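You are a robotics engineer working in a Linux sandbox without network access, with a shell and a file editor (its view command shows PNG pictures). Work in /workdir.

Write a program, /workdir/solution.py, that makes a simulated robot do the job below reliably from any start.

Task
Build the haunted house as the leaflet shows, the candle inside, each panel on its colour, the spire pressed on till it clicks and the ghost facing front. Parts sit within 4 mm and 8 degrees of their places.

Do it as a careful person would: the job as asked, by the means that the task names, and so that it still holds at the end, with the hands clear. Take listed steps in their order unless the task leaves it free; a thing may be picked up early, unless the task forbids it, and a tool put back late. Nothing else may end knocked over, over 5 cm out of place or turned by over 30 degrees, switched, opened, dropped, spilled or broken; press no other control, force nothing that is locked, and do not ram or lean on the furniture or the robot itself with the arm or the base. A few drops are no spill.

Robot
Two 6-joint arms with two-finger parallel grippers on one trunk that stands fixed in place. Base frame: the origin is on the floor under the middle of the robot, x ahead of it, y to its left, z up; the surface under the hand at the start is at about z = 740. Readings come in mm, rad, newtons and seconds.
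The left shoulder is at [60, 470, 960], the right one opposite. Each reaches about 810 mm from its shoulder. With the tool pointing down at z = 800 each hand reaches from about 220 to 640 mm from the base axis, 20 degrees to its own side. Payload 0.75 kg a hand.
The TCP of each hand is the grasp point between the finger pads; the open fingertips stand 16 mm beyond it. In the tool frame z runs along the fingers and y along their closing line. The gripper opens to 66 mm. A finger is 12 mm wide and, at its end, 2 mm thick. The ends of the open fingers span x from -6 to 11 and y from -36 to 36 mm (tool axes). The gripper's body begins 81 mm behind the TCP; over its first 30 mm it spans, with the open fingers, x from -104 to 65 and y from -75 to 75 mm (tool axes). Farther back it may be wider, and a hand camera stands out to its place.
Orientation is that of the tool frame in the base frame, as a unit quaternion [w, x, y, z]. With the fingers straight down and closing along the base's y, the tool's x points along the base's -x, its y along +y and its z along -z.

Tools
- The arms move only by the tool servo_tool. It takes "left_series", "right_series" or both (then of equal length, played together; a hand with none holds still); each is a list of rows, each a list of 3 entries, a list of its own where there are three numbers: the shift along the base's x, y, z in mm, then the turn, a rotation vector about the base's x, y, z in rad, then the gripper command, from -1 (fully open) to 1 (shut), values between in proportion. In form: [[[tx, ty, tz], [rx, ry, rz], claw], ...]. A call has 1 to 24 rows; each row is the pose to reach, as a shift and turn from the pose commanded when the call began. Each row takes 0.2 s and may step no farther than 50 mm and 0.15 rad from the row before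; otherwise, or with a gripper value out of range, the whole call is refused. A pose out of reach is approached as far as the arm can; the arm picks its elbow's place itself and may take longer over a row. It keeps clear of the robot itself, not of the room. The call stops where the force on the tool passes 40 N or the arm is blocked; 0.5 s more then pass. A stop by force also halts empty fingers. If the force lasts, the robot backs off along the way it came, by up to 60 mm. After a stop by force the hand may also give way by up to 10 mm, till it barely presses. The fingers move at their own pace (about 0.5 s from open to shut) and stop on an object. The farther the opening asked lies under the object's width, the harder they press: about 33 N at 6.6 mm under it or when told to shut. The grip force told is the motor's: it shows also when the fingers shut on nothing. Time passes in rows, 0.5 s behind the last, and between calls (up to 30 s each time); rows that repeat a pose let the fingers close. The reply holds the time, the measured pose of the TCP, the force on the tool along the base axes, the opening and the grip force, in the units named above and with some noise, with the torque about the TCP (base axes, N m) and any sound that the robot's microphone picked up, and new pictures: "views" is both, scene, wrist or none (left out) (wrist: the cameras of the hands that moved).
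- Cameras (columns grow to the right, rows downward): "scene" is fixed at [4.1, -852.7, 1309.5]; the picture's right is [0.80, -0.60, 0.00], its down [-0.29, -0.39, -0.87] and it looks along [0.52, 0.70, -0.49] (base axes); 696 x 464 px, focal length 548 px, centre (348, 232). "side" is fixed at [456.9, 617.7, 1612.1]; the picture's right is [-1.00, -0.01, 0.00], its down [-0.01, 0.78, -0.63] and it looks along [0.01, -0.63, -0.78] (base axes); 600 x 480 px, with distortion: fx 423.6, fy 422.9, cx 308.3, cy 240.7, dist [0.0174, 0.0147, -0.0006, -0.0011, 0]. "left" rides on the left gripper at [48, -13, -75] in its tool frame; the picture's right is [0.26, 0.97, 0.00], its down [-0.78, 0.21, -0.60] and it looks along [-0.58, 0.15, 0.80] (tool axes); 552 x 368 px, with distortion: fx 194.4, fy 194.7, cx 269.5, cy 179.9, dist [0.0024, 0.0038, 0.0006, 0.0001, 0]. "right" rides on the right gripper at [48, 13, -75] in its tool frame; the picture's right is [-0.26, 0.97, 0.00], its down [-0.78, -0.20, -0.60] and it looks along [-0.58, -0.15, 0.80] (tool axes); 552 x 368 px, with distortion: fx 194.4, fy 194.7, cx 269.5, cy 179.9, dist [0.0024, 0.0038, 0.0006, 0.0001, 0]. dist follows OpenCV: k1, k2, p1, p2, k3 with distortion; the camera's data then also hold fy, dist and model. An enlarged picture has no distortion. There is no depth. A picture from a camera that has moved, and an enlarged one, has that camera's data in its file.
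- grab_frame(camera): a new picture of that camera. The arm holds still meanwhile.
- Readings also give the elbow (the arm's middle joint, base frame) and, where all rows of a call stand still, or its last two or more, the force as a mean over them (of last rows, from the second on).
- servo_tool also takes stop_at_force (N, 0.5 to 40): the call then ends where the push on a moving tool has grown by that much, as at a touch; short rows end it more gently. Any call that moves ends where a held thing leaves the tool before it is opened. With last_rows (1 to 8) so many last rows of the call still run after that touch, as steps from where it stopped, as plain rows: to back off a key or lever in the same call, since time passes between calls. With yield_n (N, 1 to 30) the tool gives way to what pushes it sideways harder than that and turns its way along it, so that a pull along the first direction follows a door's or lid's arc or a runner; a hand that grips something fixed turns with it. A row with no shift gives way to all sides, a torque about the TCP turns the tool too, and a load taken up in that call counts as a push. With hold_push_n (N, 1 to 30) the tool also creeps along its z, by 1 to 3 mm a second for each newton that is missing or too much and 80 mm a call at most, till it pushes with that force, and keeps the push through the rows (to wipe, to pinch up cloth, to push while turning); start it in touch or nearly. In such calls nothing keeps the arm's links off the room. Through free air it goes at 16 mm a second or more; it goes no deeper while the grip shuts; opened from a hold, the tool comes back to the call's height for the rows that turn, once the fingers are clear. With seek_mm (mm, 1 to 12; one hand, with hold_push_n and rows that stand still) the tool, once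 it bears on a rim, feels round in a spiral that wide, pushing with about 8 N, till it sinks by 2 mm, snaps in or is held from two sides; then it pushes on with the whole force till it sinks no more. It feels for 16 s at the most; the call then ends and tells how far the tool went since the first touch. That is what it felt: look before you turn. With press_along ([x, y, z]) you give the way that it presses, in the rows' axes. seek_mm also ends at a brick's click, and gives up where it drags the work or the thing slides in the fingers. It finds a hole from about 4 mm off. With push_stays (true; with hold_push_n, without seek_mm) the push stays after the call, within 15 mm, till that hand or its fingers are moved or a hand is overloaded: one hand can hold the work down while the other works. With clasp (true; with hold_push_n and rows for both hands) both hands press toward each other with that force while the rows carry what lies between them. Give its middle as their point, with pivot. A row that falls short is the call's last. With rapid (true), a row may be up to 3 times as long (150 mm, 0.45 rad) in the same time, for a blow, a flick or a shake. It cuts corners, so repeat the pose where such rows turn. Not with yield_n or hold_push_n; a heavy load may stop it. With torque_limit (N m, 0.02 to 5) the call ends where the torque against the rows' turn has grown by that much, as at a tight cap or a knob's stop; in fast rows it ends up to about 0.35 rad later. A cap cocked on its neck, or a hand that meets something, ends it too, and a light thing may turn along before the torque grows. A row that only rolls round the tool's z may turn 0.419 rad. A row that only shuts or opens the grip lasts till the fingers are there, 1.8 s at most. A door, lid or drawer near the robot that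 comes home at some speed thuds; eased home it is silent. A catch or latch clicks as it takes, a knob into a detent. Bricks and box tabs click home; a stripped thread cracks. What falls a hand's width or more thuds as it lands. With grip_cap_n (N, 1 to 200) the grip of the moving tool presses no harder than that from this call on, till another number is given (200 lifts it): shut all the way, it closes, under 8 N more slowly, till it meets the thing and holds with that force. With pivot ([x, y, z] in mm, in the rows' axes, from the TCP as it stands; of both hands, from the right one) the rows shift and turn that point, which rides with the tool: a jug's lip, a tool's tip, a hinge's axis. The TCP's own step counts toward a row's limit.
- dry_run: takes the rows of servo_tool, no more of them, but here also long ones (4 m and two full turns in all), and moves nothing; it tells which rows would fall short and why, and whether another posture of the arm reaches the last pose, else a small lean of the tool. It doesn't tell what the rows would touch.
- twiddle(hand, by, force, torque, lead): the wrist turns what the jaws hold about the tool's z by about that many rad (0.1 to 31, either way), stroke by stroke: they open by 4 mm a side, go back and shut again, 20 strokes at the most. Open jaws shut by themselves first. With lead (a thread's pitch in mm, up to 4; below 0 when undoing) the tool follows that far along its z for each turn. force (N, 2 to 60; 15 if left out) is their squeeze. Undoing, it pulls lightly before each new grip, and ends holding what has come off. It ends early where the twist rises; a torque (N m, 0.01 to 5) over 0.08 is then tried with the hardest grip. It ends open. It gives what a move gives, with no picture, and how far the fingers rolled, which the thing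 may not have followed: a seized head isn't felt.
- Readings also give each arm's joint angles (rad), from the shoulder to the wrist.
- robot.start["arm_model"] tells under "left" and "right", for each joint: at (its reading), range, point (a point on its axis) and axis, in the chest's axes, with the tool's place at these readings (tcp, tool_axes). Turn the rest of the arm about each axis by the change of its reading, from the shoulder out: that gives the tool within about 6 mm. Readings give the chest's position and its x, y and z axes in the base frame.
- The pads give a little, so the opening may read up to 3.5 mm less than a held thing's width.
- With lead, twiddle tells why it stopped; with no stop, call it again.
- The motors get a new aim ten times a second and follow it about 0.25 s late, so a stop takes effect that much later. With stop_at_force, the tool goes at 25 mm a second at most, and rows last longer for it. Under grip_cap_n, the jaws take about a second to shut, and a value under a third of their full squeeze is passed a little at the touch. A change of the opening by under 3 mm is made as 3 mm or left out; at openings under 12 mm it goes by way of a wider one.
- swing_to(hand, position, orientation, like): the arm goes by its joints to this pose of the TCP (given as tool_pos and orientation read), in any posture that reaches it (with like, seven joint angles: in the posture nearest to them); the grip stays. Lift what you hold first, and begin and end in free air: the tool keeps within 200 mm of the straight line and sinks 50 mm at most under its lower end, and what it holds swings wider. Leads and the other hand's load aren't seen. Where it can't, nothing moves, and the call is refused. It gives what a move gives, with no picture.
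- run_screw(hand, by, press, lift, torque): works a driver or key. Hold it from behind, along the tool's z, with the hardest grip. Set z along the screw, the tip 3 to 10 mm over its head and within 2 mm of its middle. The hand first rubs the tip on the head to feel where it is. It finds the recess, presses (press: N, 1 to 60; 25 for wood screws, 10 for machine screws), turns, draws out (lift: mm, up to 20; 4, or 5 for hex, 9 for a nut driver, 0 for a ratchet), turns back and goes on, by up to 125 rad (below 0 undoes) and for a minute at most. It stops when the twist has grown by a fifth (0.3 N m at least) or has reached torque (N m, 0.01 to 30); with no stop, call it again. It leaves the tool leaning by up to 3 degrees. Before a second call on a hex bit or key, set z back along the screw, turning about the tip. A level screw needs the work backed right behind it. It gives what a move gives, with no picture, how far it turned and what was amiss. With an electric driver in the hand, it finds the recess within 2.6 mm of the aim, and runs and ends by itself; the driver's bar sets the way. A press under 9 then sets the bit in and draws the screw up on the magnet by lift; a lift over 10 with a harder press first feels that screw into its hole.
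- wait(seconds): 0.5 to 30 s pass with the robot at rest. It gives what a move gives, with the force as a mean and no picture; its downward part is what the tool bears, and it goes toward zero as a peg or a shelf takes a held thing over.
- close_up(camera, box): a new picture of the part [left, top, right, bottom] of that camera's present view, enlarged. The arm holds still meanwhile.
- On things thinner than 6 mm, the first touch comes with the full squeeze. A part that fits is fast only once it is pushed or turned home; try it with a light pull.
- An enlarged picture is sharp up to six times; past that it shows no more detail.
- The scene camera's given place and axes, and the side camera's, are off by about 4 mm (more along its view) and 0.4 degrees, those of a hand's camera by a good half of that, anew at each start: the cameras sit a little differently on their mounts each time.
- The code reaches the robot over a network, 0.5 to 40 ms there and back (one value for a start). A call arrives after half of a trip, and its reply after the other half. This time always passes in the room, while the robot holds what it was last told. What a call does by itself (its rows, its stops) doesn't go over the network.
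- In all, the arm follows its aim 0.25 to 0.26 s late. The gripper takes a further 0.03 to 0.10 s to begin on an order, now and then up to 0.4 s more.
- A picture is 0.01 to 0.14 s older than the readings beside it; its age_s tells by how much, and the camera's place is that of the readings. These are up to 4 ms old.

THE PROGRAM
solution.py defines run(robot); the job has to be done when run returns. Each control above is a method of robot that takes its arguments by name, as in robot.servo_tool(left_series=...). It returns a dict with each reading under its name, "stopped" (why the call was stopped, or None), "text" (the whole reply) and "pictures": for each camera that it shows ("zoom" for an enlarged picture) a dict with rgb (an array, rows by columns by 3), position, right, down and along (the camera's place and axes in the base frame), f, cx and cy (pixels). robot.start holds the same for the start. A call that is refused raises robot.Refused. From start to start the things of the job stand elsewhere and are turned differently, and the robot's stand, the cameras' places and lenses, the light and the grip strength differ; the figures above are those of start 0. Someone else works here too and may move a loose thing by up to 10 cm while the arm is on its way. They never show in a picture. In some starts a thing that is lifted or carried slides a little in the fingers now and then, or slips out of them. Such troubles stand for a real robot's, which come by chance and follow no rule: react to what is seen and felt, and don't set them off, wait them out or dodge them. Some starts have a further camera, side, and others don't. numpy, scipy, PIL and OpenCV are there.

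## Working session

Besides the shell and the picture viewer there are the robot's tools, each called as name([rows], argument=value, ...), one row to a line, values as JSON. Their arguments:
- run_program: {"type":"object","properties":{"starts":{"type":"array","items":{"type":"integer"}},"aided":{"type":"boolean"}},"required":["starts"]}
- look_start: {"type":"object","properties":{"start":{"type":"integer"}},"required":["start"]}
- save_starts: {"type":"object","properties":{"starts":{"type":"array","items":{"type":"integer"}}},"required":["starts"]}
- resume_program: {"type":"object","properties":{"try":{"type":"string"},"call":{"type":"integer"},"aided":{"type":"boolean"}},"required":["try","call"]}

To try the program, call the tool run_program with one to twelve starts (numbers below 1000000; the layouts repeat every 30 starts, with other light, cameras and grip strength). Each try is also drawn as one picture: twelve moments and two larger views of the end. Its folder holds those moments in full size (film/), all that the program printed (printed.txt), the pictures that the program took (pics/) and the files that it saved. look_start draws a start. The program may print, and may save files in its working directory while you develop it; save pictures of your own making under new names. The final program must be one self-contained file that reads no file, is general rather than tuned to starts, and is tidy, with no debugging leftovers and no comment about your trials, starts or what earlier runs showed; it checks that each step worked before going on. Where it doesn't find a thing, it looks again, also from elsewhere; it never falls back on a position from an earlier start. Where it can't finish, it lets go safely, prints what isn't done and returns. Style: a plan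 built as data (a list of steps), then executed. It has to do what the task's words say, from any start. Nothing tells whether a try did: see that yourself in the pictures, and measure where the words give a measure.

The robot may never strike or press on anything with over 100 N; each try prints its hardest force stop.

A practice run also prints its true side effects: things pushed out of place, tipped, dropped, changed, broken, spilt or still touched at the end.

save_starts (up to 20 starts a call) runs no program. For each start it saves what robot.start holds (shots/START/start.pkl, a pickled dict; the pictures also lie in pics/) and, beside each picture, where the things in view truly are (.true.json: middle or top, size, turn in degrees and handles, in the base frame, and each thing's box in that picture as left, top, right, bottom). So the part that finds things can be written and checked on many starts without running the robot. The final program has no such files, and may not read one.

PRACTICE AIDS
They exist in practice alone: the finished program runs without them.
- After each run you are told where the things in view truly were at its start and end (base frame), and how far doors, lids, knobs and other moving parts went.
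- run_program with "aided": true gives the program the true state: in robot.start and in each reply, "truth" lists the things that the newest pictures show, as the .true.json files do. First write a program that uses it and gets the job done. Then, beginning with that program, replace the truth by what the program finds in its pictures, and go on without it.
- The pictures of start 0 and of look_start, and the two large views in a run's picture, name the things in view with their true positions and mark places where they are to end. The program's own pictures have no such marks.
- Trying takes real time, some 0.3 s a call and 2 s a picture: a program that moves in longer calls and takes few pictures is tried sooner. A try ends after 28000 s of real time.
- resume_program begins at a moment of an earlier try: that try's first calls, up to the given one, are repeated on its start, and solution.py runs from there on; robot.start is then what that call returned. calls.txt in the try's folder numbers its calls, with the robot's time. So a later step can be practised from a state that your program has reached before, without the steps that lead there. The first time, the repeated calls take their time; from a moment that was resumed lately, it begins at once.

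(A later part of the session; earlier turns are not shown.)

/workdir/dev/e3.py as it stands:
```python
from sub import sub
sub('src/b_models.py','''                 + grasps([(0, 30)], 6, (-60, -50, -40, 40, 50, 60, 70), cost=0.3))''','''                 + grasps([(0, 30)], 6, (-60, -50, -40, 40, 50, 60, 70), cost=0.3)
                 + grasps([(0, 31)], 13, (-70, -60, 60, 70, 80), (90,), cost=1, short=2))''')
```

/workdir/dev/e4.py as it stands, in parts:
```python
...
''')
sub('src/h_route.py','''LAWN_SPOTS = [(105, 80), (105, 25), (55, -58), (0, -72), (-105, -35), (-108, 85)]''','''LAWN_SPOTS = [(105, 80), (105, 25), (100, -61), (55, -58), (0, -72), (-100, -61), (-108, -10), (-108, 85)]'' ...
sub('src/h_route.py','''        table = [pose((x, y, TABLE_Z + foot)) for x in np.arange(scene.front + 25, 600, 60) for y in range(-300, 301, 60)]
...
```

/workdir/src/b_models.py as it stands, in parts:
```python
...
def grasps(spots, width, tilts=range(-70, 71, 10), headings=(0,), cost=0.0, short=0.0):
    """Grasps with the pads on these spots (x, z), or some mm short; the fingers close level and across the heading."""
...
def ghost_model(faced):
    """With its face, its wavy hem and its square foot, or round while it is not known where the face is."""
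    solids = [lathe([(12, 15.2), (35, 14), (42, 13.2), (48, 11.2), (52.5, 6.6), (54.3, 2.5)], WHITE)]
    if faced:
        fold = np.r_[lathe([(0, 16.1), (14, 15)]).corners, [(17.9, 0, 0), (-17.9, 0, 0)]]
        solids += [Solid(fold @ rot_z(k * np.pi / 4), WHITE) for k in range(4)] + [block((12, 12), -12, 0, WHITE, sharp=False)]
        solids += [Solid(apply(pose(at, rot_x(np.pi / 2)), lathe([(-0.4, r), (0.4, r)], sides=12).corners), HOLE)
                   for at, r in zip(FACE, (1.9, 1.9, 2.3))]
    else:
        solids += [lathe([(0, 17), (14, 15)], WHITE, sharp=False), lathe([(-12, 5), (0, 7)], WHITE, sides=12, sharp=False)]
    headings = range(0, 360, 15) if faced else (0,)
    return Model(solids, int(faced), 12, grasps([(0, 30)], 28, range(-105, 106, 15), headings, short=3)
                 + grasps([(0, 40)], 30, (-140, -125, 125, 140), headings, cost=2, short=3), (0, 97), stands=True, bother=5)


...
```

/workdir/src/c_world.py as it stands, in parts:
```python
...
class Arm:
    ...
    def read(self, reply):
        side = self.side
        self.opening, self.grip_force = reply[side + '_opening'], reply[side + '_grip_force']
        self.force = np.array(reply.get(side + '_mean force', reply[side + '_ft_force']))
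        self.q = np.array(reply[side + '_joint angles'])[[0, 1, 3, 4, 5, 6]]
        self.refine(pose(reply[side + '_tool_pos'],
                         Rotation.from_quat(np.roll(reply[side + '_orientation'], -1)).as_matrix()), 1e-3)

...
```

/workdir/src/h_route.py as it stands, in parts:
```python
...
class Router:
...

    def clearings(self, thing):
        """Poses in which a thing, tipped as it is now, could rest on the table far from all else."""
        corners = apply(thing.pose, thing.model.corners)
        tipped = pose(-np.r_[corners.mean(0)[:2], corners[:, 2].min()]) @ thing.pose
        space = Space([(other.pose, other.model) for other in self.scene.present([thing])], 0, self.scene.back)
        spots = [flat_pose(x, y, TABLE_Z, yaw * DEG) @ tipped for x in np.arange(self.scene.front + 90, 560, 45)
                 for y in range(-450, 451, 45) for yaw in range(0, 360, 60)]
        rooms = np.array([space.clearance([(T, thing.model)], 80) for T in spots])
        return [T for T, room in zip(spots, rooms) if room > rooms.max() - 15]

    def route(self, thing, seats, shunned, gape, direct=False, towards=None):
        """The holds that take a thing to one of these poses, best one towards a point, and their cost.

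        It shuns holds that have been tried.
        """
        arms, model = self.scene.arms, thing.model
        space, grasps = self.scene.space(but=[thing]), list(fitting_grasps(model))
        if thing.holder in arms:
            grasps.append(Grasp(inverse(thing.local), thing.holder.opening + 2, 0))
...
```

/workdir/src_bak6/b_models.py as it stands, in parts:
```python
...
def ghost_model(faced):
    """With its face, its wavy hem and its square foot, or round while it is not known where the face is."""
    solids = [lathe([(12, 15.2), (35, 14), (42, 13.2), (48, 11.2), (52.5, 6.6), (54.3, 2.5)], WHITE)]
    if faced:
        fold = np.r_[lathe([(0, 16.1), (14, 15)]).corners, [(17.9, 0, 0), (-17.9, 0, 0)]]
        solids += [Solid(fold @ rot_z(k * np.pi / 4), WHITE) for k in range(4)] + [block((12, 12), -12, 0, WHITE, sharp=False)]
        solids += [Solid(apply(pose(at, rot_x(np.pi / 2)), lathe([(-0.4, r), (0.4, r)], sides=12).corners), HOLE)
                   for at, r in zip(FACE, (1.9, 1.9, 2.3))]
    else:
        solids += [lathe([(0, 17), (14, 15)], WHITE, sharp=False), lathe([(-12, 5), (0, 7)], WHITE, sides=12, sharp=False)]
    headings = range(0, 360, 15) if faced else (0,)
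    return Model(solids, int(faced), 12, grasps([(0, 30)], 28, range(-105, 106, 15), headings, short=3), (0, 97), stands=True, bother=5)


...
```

```bash
cd /workdir && python - <<'EOF'
import re
s=open('src/h_route.py').read()
a=s.index('    def clearings(self, thing):'); b=s.index('    def route(self, thing, seats')
s=s[:a]+s[b:]
open('src/h_route.py','w').write(s)
s=open('src/b_models.py').read()
old='''grasps([(0, 30)], 28, range(-105, 106, 15), headings, short=3)
                 + grasps([(0, 40)], 30, (-140, -125, 125, 140), headings, cost=2, short=3), (0, 97), stands=True, bother=5)'''
new='''grasps([(0, 30)], 28, range(-105, 106, 15), headings, short=3), (0, 97),
                 stands=True, bother=5)'''
assert old in s
open('src/b_models.py','w').write(s.replace(old,new))
EOF
cat src/i_handle.py src/j_build.py src/z_plan.py
```

```text
# ---------------------------------------------------------------- handling

GRIPPED = np.array([1.0, 0.7, 1.0, 1.5 * DEG, 2 * DEG, 1.5 * DEG])
SLID = np.array([1.0, 0.15, 1.0, 0.4 * DEG, 2 * DEG, 0.4 * DEG])
SET_DOWN, WOBBLED = spread(1.5, 1.5, 1.5, 2), spread(0.8, 0.05, 0.3, 0.4)


def backed(T, distance):
    return T @ pose((0, 0, -distance))


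def frame_of(holder):
    return np.eye(4) if holder is None else holder.pose


def has_slid(arm):
    slide = to_twist(pose(-PAD) @ arm.held.local @ inverse(arm.grip) @ pose(PAD))
    return norm(slide[:3]) > 6 or abs(slide[4]) > 6 * DEG


class Handler:
    """Picks things up, passes them on and puts them down, and watches how that goes."""

    def __init__(self, scene, mover, finder):
        self.scene, self.mover, self.finder = scene, mover, finder
        self.vantages = {thing: [] for thing in scene.things.values()}

    # looking

    def look_at(self, arm, thing, doubt, scales=(1, 4, 10)):
        """Measures a thing and what it rides on; True if it is there."""
        picture = self.scene.picture(arm, around(landmarks(thing), 40))
        if support(thing) is not thing:
            self.finder.track(picture, support(thing), NUDGED, (1, 4))
        return self.finder.track(picture, thing, doubt, scales)

    def look_in_hand(self, arm, doubt=SLID):
        """Measures the held thing; unless it shows where it was gripped, the other hand looks too."""
        if not self.finder.track(self.scene.picture(arm), arm.held, doubt, (1, 4)) or has_slid(arm):
            self.look_from_aside(arm, doubt)
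        self.check_grip(arm)

    def look_from_aside(self, arm, doubt):
        """Measures the held thing with the other hand's camera, across the fingers; True if it shows."""
        other, across, seen = self.scene.other(arm), arm.pose[:3, 1], []
        for slope in (25, 45):
            if self.mover.watch(other, landmarks(arm.held), 220, slope=slope,
                                bias=lambda sights: away_from(seen)(sights) - 3 * (sights @ across) ** 2):
                if self.look_at(other, arm.held, doubt):
                    return True
            seen.append(self.finder.sight(other, arm.held))
        return False

    def check_grip(self, arm):
        """Calls for a new route if the held thing has slid far in the fingers."""
        if has_slid(arm):
            arm.grip = arm.held.local
            raise Trouble(f'the {arm.held.name} has slid in the fingers')

    def post_observer(self, arm, points, stages):
        """Brings the other hand to where it sees these points from the side, clear of the arm's coming poses."""
        other = self.scene.other(arm)
        coming = [limb for T in stages for limb in self.mover.laden(arm, arm.posture(T))]
        sight = unit((points.mean(0) - (stages[0] @ arm.eye)[:3, 3]) * [1, 1, 0])
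        if not self.mover.watch(other, points, 230, slope=35, bias=lambda sights: 1.5 * (sights @ sight) ** 2,
                                obstacles=coming, unlike=self.vantages[arm.held]):
            self.mover.park(other)
        self.vantages[arm.held].append(other.q)

    # taking

    def reach(self, arm, thing, grasp, gape):
        """Brings the open hand round a thing, looking at it on the way there."""
        def goal(distance):
            return backed(thing.pose @ grasp.pose, distance)

        def look(share):
            if in_air:
                self.look_at(arm, thing, STILL)
            elif not self.look_at(arm, thing, share * (NUDGED if thing.holder is None else WOBBLED)):
                raise Lost(thing)

        in_air = thing.holder in self.scene.arms
        arm.fingers(grasp.width + gape)
        space = self.mover.space_for(arm)
        for distance in (110, 75, STANDOFF):
            q = arm.posture(goal(distance))
            if np.isfinite(arm.chain.strain(q)) and space.clearance(arm.body(q), 20) >= 20:
                break
        self.mover.travel(arm, q, alone=in_air)
        if distance > STANDOFF:
            look(1)
            arm.glide(goal(STANDOFF), 14)
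        look(1)
        miss = np.zeros(3)
        for tolerance in (2.5, 3.5, 4.5) if thing.model.turns > 1 else (2.2, 2.8, 3.5):
            arm.glide(goal(22), 7)
            look(0.25)
            for distance in (10, 0):
                arm.glide(pose(np.clip(miss / 3, -2, 2)) @ goal(distance), 5)
            L('reach miss', (inverse(arm.pose) @ goal(0))[:3, 3], gap(arm.pose, goal(0))[3:] / DEG)
            miss = apply(goal(0), PAD) - apply(arm.pose, PAD)
            if norm(miss) < tolerance:
                return
            arm.glide(goal(STANDOFF), 10)
        raise Trouble(f'the fingers do not get round the {thing.name}')

    def grip(self, arm, thing, grasp):
        """Shuts the fingers, which centre the thing and square it to their pads."""
        off = to_twist(pose(-PAD) @ inverse(arm.pose) @ thing.pose @ grasp.pose @ pose(PAD)) * [1, 0, 1, 0, 1, 0]
        arm.fingers(0, 5)
        L('grip', arm.opening, off * [1, 1, 1, 57, 57, 57])
        if not max(grasp.width - 5.5, 1.5) < arm.opening < grasp.width + 1.5:
            raise Lost(thing)
        thing.put(arm, pose(PAD) @ from_twist(off) @ pose(-PAD) @ inverse(grasp.pose), GRIPPED)
        arm.held, arm.held_width, arm.grip = thing, arm.opening, thing.local

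    def seize(self, thing, hold):
        """Gets a grip on a thing, or else draws the open hand back."""
        arm = hold.arm
        thing.count_as(hold.start)
        if thing.holder not in self.scene.arms:
            self.mover.make_way(arm, [arm.posture(backed(thing.pose @ hold.grasp.pose, d)) for d in (0, STANDOFF, 110)])
        try:
            self.reach(arm, thing, hold.grasp, hold.gape)
            self.grip(arm, thing, hold.grasp)
        except Trouble:
            if norm(arm.pose[:3, 3] - (thing.pose @ hold.grasp.pose)[:3, 3]) < STANDOFF - 10:
                self.withdraw(arm, hold.grasp.width + hold.gape)
            raise

    def take(self, thing, hold):
        """Lifts a thing, or leaves it where it is if it sticks."""
        arm, thing.home = hold.arm, (thing.holder, thing.local)
        self.seize(thing, hold)
        start = arm.pose
        arm.glide(raised(start, LIFT), 5, free=False)
        L('lifted', gap(start, arm.pose)[:3], arm.force)
        if arm.pose[2, 3] < start[2, 3] + LIFT - 8:
            arm.glide(start, 5, free=False)
            thing.put(*thing.home, SET_DOWN)
            self.let_go(arm)
            raise Lost(thing)
        self.look_in_hand(arm)

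    def withdraw(self, arm, opening):
        arm.fingers(opening, 4)
        for distance in (STANDOFF, STANDOFF / 2):
            path = arm.line(backed(arm.pose, distance), 8)
            if path:
                arm.follow(path)
                break

    def let_go(self, arm):
        """Takes the load off the arm, opens the fingers and draws them back."""
        arm.held = None
        arm.follow([arm.q], free=False)
        self.withdraw(arm, arm.held_width + 2 + GAPE)

    def pass_on(self, thing, first, second):
        giver, taker = first.arm, second.arm
        meeting = giver.posture(first.end @ inverse(thing.local))
        self.mover.make_way(giver, [meeting])
        self.mover.travel(giver, meeting)
        if not self.look_from_aside(giver, SLID) and not self.look_at(giver, thing, SLID):
            raise Trouble(f'the {thing.name} does not show in the hand')
        self.check_grip(giver)
        self.seize(thing, Hold(taker, second.grasp, thing.pose @ inverse(first.end) @ second.start, second.end))
        self.let_go(giver)
        self.look_in_hand(taker, SLID / 4)

    # putting

    def look_at_seat(self, arm, marks, points):
        """Measures the held thing, and the things that mark its seat, with both cameras."""
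        thing, seen = arm.held, set()
        for viewer in (self.scene.other(arm), arm):
            picture = self.scene.picture(viewer, None if viewer is arm else around(points, 45))
            for target in marks + [thing]:
                doubt = SLID if target is thing else NUDGED if target is marks[0] else NUDGED / 3
                if self.finder.track(picture, target, doubt * (target not in seen), (1, 4, 10) if target is thing else (1, 4)):
                    seen.add(target)
        if marks and not seen.intersection(marks):
            raise Lost(marks[0])
        if thing not in seen:
            raise Trouble(f'the {thing.name} does not show in the hand')
        self.check_grip(arm)

    def lower(self, arm, host, spot, entry):
        """Puts the held thing down on a spot, given in the host's frame; it enters there by some depth."""
        thing = arm.held
        foot = np.array([0, 0, thing.model.low[2]])

        def seat():
            return frame_of(host) @ spot

        def goal(height):
            return raised(seat(), height) @ inverse(thing.local)

        marks = [part for part in self.scene.family(host) if part is host
                 or Space([(part.pose, part.model)], 0).clearance([(seat(), thing.model)], 2) < 2] if host else []
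        points = np.r_[landmarks(thing, raised(seat(), entry + 5)),
                       apply(seat(), foot + entry * UP) + 14 * np.r_[np.eye(3)[:2], -np.eye(3)[:2]]]
        self.post_observer(arm, points, [goal(entry + 5), goal(entry + HOVER + 20), goal(0), backed(goal(0), STANDOFF)])
        self.mover.travel(arm, arm.posture(goal(entry + HOVER)))
        self.look_at_seat(arm, marks, points)
        miss = np.zeros(3)
        for tolerance in np.linspace(1.1, 1.9, 5) + 2 * (entry == 0):
            aim = pose(np.clip(miss / 5, -1, 1) * [1, 1, 0])
            for height in (16, 10, 6, 3):
                arm.glide(aim @ goal(entry + height), 3.5)
                if height == 10:
                    self.look_at_seat(arm, marks, points)
                miss = apply(seat(), foot) - apply(thing.pose, foot)
                L('miss', height, miss + entry * UP, gap(thing.pose, seat())[3:] / DEG)
            if norm(miss[:2]) < tolerance:
                if self.descend(arm, goal, entry) and self.is_down(arm, seat(), entry):
                    return
                miss = 2 * (apply(seat(), foot) - apply(thing.pose, foot))
            arm.glide(raised(arm.pose, (goal(entry + HOVER) - arm.pose)[2, 3]), 6, free=False)
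        raise Trouble(f'the {thing.name} does not go in')

    def descend(self, arm, goal, entry):
        """Goes down in stages while the thing follows; True if it got all the way."""
        for height in [*np.arange(entry - 10, 6, -16), 0]:
            arm.glide(goal(height), 3.5, free=False)
            for push in (3, 6, 10):
                L('   at', height, 'left', gap(goal(height), arm.pose)[:3], arm.force)
                if arm.pose[2, 3] - goal(height)[2, 3] < (3.5 if height else 0.2 * push + arm.held.model.snap):
                    break
                arm.glide(goal(height - 1), 3.5, free=False, push=-push * UP)
            if arm.pose[2, 3] - goal(height)[2, 3] > (5 if height else 4 + arm.held.model.snap):
                return False
        return True

    def is_down(self, arm, seat, entry):
        """Whether the held thing may be let go: all its foot is in the hole, or it stands over its foot."""
        model = arm.held.model
        self.look_at(self.scene.other(arm), arm.held, SLID)
        L('is down', gap(seat, arm.held.pose) * [1, 1, 1, 57, 57, 57])
        off = inverse(seat) @ arm.held.pose
        foot = apply(off, model.foot)
        steady = norm((apply(off, model.middle) - foot.mean(0))[:2]) < 0.6 * model.foot[:, 0].max()
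        return foot[:, 2].max() - model.low[2] < np.clip(entry - 1.5, 4.5, 11.5) and bool(entry or steady)

    def press(self, arm):
        """Presses the held thing down until it clicks."""
        for push in range(12, 28, 3):
            if not arm.clicked:
                arm.follow([arm.q], free=False, push=-push * UP, rest=3)
                L('press', push, arm.pose[:3, 3], arm.force, arm.clicked)
        return arm.clicked

    def press_again(self, thing, hold):
        host, spot, hold.arm.clicked = thing.holder, thing.local, False
        self.seize(thing, hold)
        thing.fast = self.press(hold.arm)
        self.leave(hold.arm, host, spot)

    def put(self, arm, host, spot, entry):
        thing, arm.clicked = arm.held, False
        self.lower(arm, host, spot, entry)
        thing.fast = bool(entry and thing.model.snap) and self.press(arm)
        self.leave(arm, host, spot)

    def leave(self, arm, host, spot):
        """Lets go of the held thing, and sees whether it stays on its spot."""
        thing = arm.held
        thing.put(host, spot, SET_DOWN)
        if host:
            thing.haunts[host] = spot
        self.let_go(arm)
        if not self.look_at(self.scene.other(arm), thing, SET_DOWN, (0, 2, 5)):
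            raise Lost(thing)
        self.look_at(arm, thing, STILL)

    def lay_down(self, arm):
        """Lets go of the held thing just above a free part of the table."""
        thing, space = arm.held, self.mover.space_for(arm)
        others = Space([(other.pose, other.model) for other in self.scene.present([thing])], 0)
        for x, y, tilt in itertools.product(range(int(self.scene.front) + 130, 600, 40), range(150, 560, 40), (0, 0.6)):
            tool = pose((x, arm.flank * y, 0), tool_axes(0, tilt))
            tool = raised(tool, TABLE_Z + 3 - apply(tool @ thing.local, thing.model.corners)[:, 2].min())
            q = arm.posture(tool)
            if (np.isfinite(arm.chain.strain(q)) and others.clearance([(tool @ thing.local, thing.model)], 40) >= 40
                    and space.clearance(arm.body(q), 5) >= 5 and self.mover.go(arm, q)):
                thing.hand_to(None, SET_DOWN)
                thing.missed = True
                return self.let_go(arm)
        raise Trouble(f'there is no room to put the {thing.name} down')

    def tow(self, host, handle, hold, move):
        """Slides a host by a part that sits in it."""
        arm, seat = hold.arm, handle.local
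        self.mover.park(self.scene.other(arm))
        self.seize(handle, hold)
        start, shift = handle.pose, (move @ handle.pose - handle.pose)[:3, 3]
        try:
            arm.glide(towing(handle, move) @ arm.pose, 6, free=False, push=6 * unit(shift) - 2 * UP, rest=3)
        finally:
            done = (handle.pose - start)[:3, 3] * [1, 1, 0]
            turn = yaw_of(move) * norm(done) / norm(shift)
            host.put(None, flat_pose(*(start[:3, 3] + done), turn) @ pose(-start[:3, 3]) @ host.pose, spread(4, 0.3, 0.2, 4))
            handle.put(host, seat, SET_DOWN / 2)
            L('towed', shift, done, turn / DEG, arm.force)
            self.let_go(arm)


# ---------------------------------------------------------------- the job

SHIFT_ALLOWED, TURN_ALLOWED, TRIES = 3.2, 6.5 * DEG, 12


@dataclass
class Step:
    action: str
    part: str
    seat: tuple = None      # x, y, z and the turn in degrees, in the base's frame
    handle: str = None      # the part by which a board is slid
    leash: float = 0.0      # how far it may be slid


class Builder:
    """Carries out the steps of a plan."""

    def __init__(self, robot, plan):
        self.scene = scene = Scene(robot)
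        self.mover, self.router = Mover(scene), Router(scene)
        self.finder = Finder(scene, self.mover)
        self.handler = Handler(scene, self.mover, self.finder)
        self.base = scene.things['base']
        self.seats = {scene.things[step.part]: flat_pose(*step.seat[:3], step.seat[3] * DEG) for step in plan if step.seat}

    def persist(self, attempt, failure):
        """Repeats an attempt until it tells that all is well; a held thing that keeps giving trouble is taken anew."""
        troubles = 0
        for _ in range(TRIES):
            try:
                for arm in self.scene.arms:
                    if troubles > 3 and arm.held and len(arm.held.model.leans) > 1:
                        troubles = 0
                        self.put_away(arm)
                if attempt():
                    return
            except Trouble as trouble:
                print(f'{trouble}; trying again')
                L('TROUBLE', trouble)
                troubles += 1
                if trouble.thing:
                    trouble.thing.missed = True
        raise Stuck(failure)

    def locate(self, *things):
        for thing in things:
            thing.missed &= thing.holder not in self.scene.arms
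            if (thing.missed or not thing.found) and not (self.finder.find_again(thing) or self.finder.find_again(thing)):
                raise Stuck(f'the {thing.name} is nowhere to be seen')

    def seated(self, thing):
        """Whether a part has been seen to sit in its place."""
        if not thing.found or thing.missed or thing.holder in self.scene.arms or thing.model.snap and not thing.fast:
            return False
        local, model = inverse(self.base.pose) @ thing.pose, thing.model
        turn = min(norm(gap(T, self.seats[thing])[3:]) for T in model.alike(local, 180))
        return norm(apply(local, model.middle) - apply(self.seats[thing], model.middle)) < SHIFT_ALLOWED and turn < TURN_ALLOWED

    def open_jobs(self):
        return [(thing, seat) for thing, seat in self.seats.items() if thing.found and not self.seated(thing)]

    # moving parts

    def plan_route(self, thing, ends, shunned, **wishes):
        for gape in (GAPE, NARROW_GAPE):
            holds, cost = self.router.route(thing, ends, shunned, gape, **wishes)
            L('route', thing.name, round(cost, 1), gape, [(hold.arm.side, hold.end[:3, 3].round(), apply(hold.grasp.pose, PAD).round()) for hold in holds])
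            if np.isfinite(cost):
                return holds
        raise NoWay(thing)

    def pick_up(self, thing, hold, shunned):
        if thing.holder not in self.scene.arms:
            shunned.append(hold)
            self.handler.take(thing, hold)

    def set_down(self, arm, T):
        """Stands the held thing on the lawn or on the table."""
        host = self.base if T[2, 3] + arm.held.model.low[2] > BOARD_Z else None
        self.handler.put(arm, host, inverse(frame_of(host)) @ T, 0)

    def carry(self, thing, shunned):
        """Takes a part to its seat, or to where it is set down on its way there."""
        before, model = self.base.pose, thing.model
        try:
            holds = self.plan_route(thing, [before @ self.seats[thing]], shunned)
        except NoWay:
            if model.stands:
                return self.stand_aside(thing, shunned, towards=(before @ self.seats[thing])[:3, 3])
            if thing.holder in self.scene.arms:
                return self.put_back(thing)
            raise
        if model.snap and thing.holder is self.base and norm(thing.local[:3, 3] - self.seats[thing][:3, 3]) < 2 * model.snap:
            return self.handler.press_again(thing, holds[0])
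        self.pick_up(thing, holds[0], shunned)
        if thing.name == 'ghost' and not model.turns:
            return self.show_face(holds[0].arm, shunned)
        if len(holds) > 1 and model.stands:
            return self.set_down(holds[0].arm, holds[0].end)
        if len(holds) > 1:
            self.handler.pass_on(thing, *holds)
        self.handler.put(holds[-1].arm, self.base, inverse(before) @ holds[-1].end, model.entry)

    def stand_aside(self, thing, shunned, spots=None, towards=None):
        """Stands a thing on one of these spots, or else on a free one where it has not been."""
        been = [thing.pose] + [hold.start for hold in shunned]
        spots = spots or [T for T in self.router.free_spots(thing) if all(norm((T - other)[:3, 3]) > 35 for other in been)]
        holds = self.plan_route(thing, spots, shunned, direct=True, towards=towards)
        self.pick_up(thing, holds[0], shunned)
        self.set_down(holds[0].arm, holds[0].end)

    def put_back(self, thing):
        """Takes the held thing back to where it came from, or to any free place for its like in that rack."""
        host, spot = thing.home
        places = [place for name, place in RACKED.get(host and host.name, {}).items()
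                  if np.allclose(self.scene.things[name].model.high, thing.model.high)
                  and all(norm(part.local[:3, 3] - place) > 10 for part in self.scene.family(host)[1:])]
        before = frame_of(host)
        holds = self.plan_route(thing, [before @ T for T in [*map(pose, places)] or [spot]], [])
        if len(holds) > 1:
            self.handler.pass_on(thing, *holds)
        self.handler.put(holds[-1].arm, host, inverse(before) @ holds[-1].end, 0 if host is None else min(thing.model.entry, 14))

    # the ghost's face

    def look_for_face(self, ghost):
        """Looks at the standing ghost from more sides."""
        arm, seen = self.finder.viewer(ghost.pose[:3, 3]), []
        while len(seen) < 3 and not ghost.model.turns and ghost.pose[2, 2] > 0.9:
            if self.mover.watch(arm, landmarks(ghost), 190, slope=28, bias=away_from(seen)):
                self.handler.look_at(arm, ghost, NUDGED)
            seen.append(self.finder.sight(arm, ghost))

    def show_face(self, arm, shunned):
        """Shows the held ghost to the other hand, and stands it elsewhere if its face stays hidden."""
        ghost, other = arm.held, self.scene.other(arm)
        for swing in (0, 35, -35):
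            if not ghost.model.turns:
                tool = pose((400, arm.flank * 90, 980), tool_axes((swing - 65 * arm.flank) * DEG, 60 * DEG))
                self.mover.make_way(arm, [arm.posture(tool)])
                self.mover.travel(arm, arm.posture(tool))
                front = unit(tool_axes(-65 * arm.flank * DEG, 100 * DEG)[:, 2])
                if self.mover.watch(other, landmarks(ghost), 190, slope=20, bias=lambda sights: 5 * (1 + sights @ front)):
                    self.handler.look_at(other, ghost, SLID)
        if not ghost.model.turns:
            self.stand_aside(ghost, shunned, towards=self.base.pose[:3, 3])

    # the steps

    def survey(self, step):
        self.finder.survey()

    def install(self, step):
        thing, shunned = self.scene.things[step.part], []

        def attempt():
            self.locate(self.base, thing)
            if thing.name == 'ghost' and thing.holder not in self.scene.arms:
                self.look_for_face(thing)
            if not self.seated(thing):
                self.carry(thing, shunned)
            return self.seated(thing)

        self.persist(attempt, f'the {thing.name} is not in its place')

    def slide(self, step):
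        """Slides a board to where the hands reach better, if that is worth it; the pumpkin makes room."""
        host, handle, pumpkin = (self.scene.things[name] for name in (step.part, step.handle, 'pumpkin'))
        home, moves, shunned, spots = host.pose, [], [], []

        def attempt():
            self.locate(host, handle, pumpkin)
            if pumpkin.holder in self.scene.arms:
                self.stand_aside(pumpkin, shunned, spots)
            if len(moves) > 2:
                return True
            move, gain = self.router.best_tow(self.open_jobs(), host, handle, home, step.leash, [pumpkin])
            L('tow', gap(host.pose, move @ host.pose) * [1, 1, 1, 57, 57, 57], gain)
            if gain <= 0:
                return True
            swept = Space([(between(host.pose, move @ host.pose, share), host.model) for share in (0.35, 0.7, 1)], 0)
            if pumpkin.holder is not host and swept.clearance([(pumpkin.pose, pumpkin.model)], 8) < 8:
                spots[:] = self.router.spots_to_wait(pumpkin, self.seats, move, swept)
                self.stand_aside(pumpkin, shunned, spots)
            moves.append(move)
            self.handler.tow(host, handle, *self.router.tow_hold(host, handle, move))
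            host.missed = True
            return False

        self.persist(attempt, f'the {host.name} cannot be slid')

    def inspect(self, step):
        """Looks the house over from both sides, and puts back what is not in its place."""
        points, shares = np.concatenate([landmarks(part) for part in self.seats]), {}
        for arm in self.scene.arms:
            self.mover.park(self.scene.other(arm))
            for slope in (25, 50):
                if self.finder.look_from_elsewhere(arm, points, 330, slope=slope, through=self.scene.present()):
                    picture = self.scene.picture(arm, around(points, 20))
                    self.finder.track(picture, self.base, NUDGED)
                    for part in self.seats:
                        fit = self.scene.fit(picture, part)
                        if fit.edges and len(fit.edges) > 40:
                            shares[part] = max(shares.get(part, 0), fit.share)
        L('INSPECT', {part.name: round(float(share), 2) for part, share in shares.items()})
        for part in self.seats:
            part.missed = shares.get(part, 1) < 0.7
            self.install(Step('install', part.name))

    def put_away(self, arm):
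        """Stands the held thing somewhere or puts it back, or else lays it on the table."""
        for _ in range(2):
            with contextlib.suppress(Trouble):
                if arm.held:
                    self.stand_aside(arm.held, []) if arm.held.model.stands else self.put_back(arm.held)
        if arm.held:
            self.handler.lay_down(arm)

    def rest(self):
        """Puts down what the hands hold, and takes them clear."""
        for arm, action in itertools.product(self.scene.arms, (self.put_away, self.mover.park)):
            try:
                if arm.held or action != self.put_away:
                    action(arm)
            except (Trouble, self.scene.robot.Refused) as trouble:
                print(trouble)


PLAN = [
    Step('survey', 'base'),
    Step('install', 'candle', (0, 40, -14, 0)),
    Step('slide', 'base', handle='candle', leash=180),
    Step('install', 'post 1', (-50, -10, 0, 0)),
    Step('install', 'post 2', (50, -10, 0, 0)),
    Step('install', 'post 3', (-50, 90, 0, 0)),
    Step('install', 'post 4', (50, 90, 0, 0)),
    Step('slide', 'panel rack', handle='purple panel', leash=44),
    Step('install', 'yellow panel', (-50, 40, 0, 90)),
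    Step('install', 'green panel', (0, 90, 0, 0)),
    Step('install', 'orange panel', (0, -10, 0, 0)),
    Step('install', 'purple panel', (50, 40, 0, 90)),
    Step('install', 'ceiling', (0, 40, 100, 0)),
    Step('install', 'roof', (0, 40, 106, 0)),
    Step('install', 'spire', (0, 40, 176, 0)),
    Step('install', 'pumpkin', (-50, -56, 0, 0)),
    Step('install', 'ghost', (106, -25.6, 0, 0)),
    Step('install', 'tree', (-108, 40, 0, 0)),
    Step('install', 'fence 1', (-85, -95, 0, 0)),
    Step('install', 'fence 2', (85, -95, 0, 0)),
    Step('inspect', 'base'),
]


def run(robot):
    builder = Builder(robot, PLAN)
    for number, step in enumerate(PLAN):
        try:
            L('=====', step.action, step.part, builder)
            getattr(builder, step.action)(step)
        except (Stuck, Trouble, robot.Refused) as trouble:
            print(f'Stopped: {trouble}. Not done:', ', '.join(f'{left.action} {left.part}' for left in PLAN[number:]))
            break
    else:
        print('The haunted house is built.')
    builder.rest()
```

```bash
cd /workdir && cat dev/build.py && cat dev/hooks.py
```

```text
"build.py final | dev | resume RUNDIR STATEFILE : writes solution.py"
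import sys,glob,re
mode=sys.argv[1]
src=''.join(open(f).read() for f in sorted(glob.glob('/workdir/src/[a-z]_*.py')))
if mode=='final':
    src=re.sub(r'^ *L\(.*\)\n','',src,flags=re.M)
else:
    src+='''

import sys; sys.path.insert(0,'/workdir/dev')
import hooks
_run=run
def run(robot):
    hooks.main(globals(),robot,_run,%r)
'''%(sys.argv[2] if mode=='resume' else None)
compile(src,'solution.py','exec'); open('/workdir/solution.py','w').write(src); print(len(src.split('\n')),'lines')
"development logging: wraps the classes in the namespace g"
import time,pickle,os,cv2,numpy as np
def install(g,truth=None):
    t0=time.time(); log=open('log.txt','w'); st=dict(n=0,pic=None,im=None); os.makedirs('fit',exist_ok=True)
    np.set_printoptions(precision=1,suppress=True,linewidth=200)
    def L(*a): print('%4d'%(time.time()-t0),*a,file=log,flush=True)
    g['L']=L; Scene,Arm,gap,inverse=g['Scene'],g['Arm'],g['gap'],g['inverse']
    def wrap(cls,name,after=None,before=None):
        f=getattr(cls,name)
        def w(self,*a,**k):
            if before: before(self,*a,**k)
            r=f(self,*a,**k)
            if after: after(r,self,*a,**k)
            return r
        setattr(cls,name,w)
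    def pic(p,sc,arm,points=None):
        st['n']+=1; p.n=st['n']; p.im=cv2.resize(p.rgb[:,:,::-1],None,fx=1.5,fy=1.5,interpolation=cv2.INTER_CUBIC); cv2.imwrite('fit/%03d.jpg'%p.n,p.im)
        pickle.dump(dict(rgb=cv2.imencode('.png',p.rgb)[1],f=p.f,centre=p.centre,T=p.pose,side=arm.side,hands={a.side:(a.pose,a.opening,a.q) for a in sc.arms},things={t.name:t.pose for t in sc.present()}),open('fit/%03d.pkl'%p.n,'wb'))
    wrap(Scene,'picture',pic)
    def fit(f,sc,p,t,laden=False):
        L('  p%d %s %s sh %.2f n %d su %.0f'%(p.n,p.arm.side[0],t.name,f.share,f.count,f.surprise),gap(t.pose,f.pose)*[1,1,1,57,57,57])
        if f.edges is not None:
            u,_,_=f.edges.drawn(p,inverse(p.pose)@f.pose)
            for q,ok in zip((u+.5)*1.5-.5,f.good): cv2.circle(p.im,(int(q[0]*16),int(q[1]*16)),14,(0,255,0) if ok else (0,0,255),-1,cv2.LINE_AA,4)
        cv2.putText(p.im,'%d %s %s %.2f'%(p.n,p.arm.side[0],t.name,f.share),(4,20+20*getattr(p,'k',0)),0,.7,(255,0,255),2); p.k=getattr(p,'k',0)+1
        cv2.imwrite('fit/%03d.jpg'%p.n,p.im)
    wrap(Scene,'fit',fit)
    def moved(r,a,reply):
        a.calls=getattr(a,'calls',0)+1
        if a.stopped: L('  STOP',a.side,a.stopped)
        for line in reply['text'].split('\n'):
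            if 'sound' in line.lower() or 'click' in line.lower() or 'thud' in line.lower(): L('  SOUND',line[:200])
    def moved0(a,reply):
        if reply['stopped']: L('  STOP',a.side,reply['stopped'],'opening',reply[a.side+'_opening'],a.pose[:3,3])
        for line in reply['text'].split('\n'):
            if any(w in line.lower() for w in('sound','click','thud','hear')): L('  SOUND',line[:200])
    wrap(Arm,'moved',None,moved0)
    rec=open('follow.pkl','wb'); f0=Arm.follow
    def follow(a,path,free=True,push=np.zeros(3),rest=1):
        q0,l0,bs=a.q.copy(),a.lag(),0; r=f0(a,path,free,push,rest)
        pickle.dump(dict(side=a.side,q0=q0,lag0=l0,path=np.array(path),q=a.q,lag=a.lag(),shift=bs,band=a.band(a.q),free=free,push=push,held=a.held and a.held.name,w=a.chain.weight(a.q),t=time.time()-t0,force=a.force),rec); rec.flush()
        return r
    Arm.follow=follow
    return wrap,L

class Counted:
    "counts the calls, for resuming"
    def __init__(s,robot,n=0): s.__dict__.update(robot=robot,n=n,start=robot.start,Refused=robot.Refused)
    def __getattr__(s,k):
        f=getattr(s.robot,k)
        def w(*a,**kw):
            s.n+=1
            return f(*a,**kw)
        return w

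import sys,types,traceback
def as_module(g):
    m=types.ModuleType('hh'); m.__dict__.update(g); sys.modules['hh']=m
    for v in g.values():
        if isinstance(v,type) and v.__module__==g['__name__']: v.__module__='hh'
def dump(name,robot,obj):
    class P(pickle.Pickler):
        def persistent_id(s,o): return 'robot' if o is robot else None
    os.makedirs('state',exist_ok=True)
    P(open('state/%04d_%s.pkl'%(robot.n,name.replace(' ','_')),'wb')).dump(obj)
def load(path,robot):
    class U(pickle.Unpickler):
        def persistent_load(s,k): return robot
    robot.n=int(os.path.basename(path)[:4])
    return U(open(path,'rb')).load()
def main(g,robot,run,resume):
    wrap,L0=install(g); robot=Counted(robot); as_module(g); B=g['Builder']; gap,inverse=g['gap'],g['inverse']; t0=time.time()
    def L(*a):
        if a[0]=='=====':
            dump(a[1]+'_'+a[2],robot,a[3]); a=a[:3]+(robot.n,'cpu',int(time.process_time()))
        L0(*a)
    g['L']=L
    wrap(g['Finder'],'search',lambda r,f,t,near=None:L('search',t.name,r))
    def installed(r,b,step):
        t=b.scene.things[step.part]; S=b.base.pose@b.seats[t]
        L('PLACED',t.name,min((gap(T,S)*[1,1,1,57,57,57] for T in t.model.alike(t.pose,180)),key=lambda x:np.abs(x[3:]).sum()))
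    wrap(B,'install',installed)
    if resume:
        import glob
        off=lambda f:sum(np.abs(a.q-np.array(robot.start[a.side+'_joint angles'])[[0,1,3,4,5,6]]).sum() for a in load(f,robot).scene.arms)
        resume=min([f for p in resume.split(',') for f in glob.glob('/workdir/runs/'+p)],key=off); L0('resume',resume,off(resume))
        b=load(resume,robot); fresh=g['kit']()
        for n,t in b.scene.things.items(): t.model=g['ghost_model'](bool(t.model.turns)) if n=='ghost' else fresh[n]
        b.handler.vantages={t:[] for t in b.scene.things.values()}
        b.seats={b.scene.things[s.part]:g['flat_pose'](*s.seat[:3],s.seat[3]*g['DEG']) for s in g['PLAN'] if s.seat}
        g['Builder']=lambda robot,plan:b
        k=[(s.action+'_'+s.part).replace(' ','_') for s in g['PLAN']].index(os.path.basename(resume)[5:-4]); g['PLAN']=g['PLAN'][k:k+int(open('/workdir/dev/nsteps').read())]
    try: run(robot)
    except Exception:
        L(traceback.format_exc()); print(traceback.format_exc()[-600:])
    L('END',robot.n,'cpu',int(time.process_time())); print('time',int(time.time()-t0),'cpu',int(time.process_time()))
```

```bash
cd /workdir && python dev/build.py dev && cp -r src src_bak7 && df -h /workdir | tail -1
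```

```text
2587 lines
/dev/vda        252G   16G   66G  20% /
```

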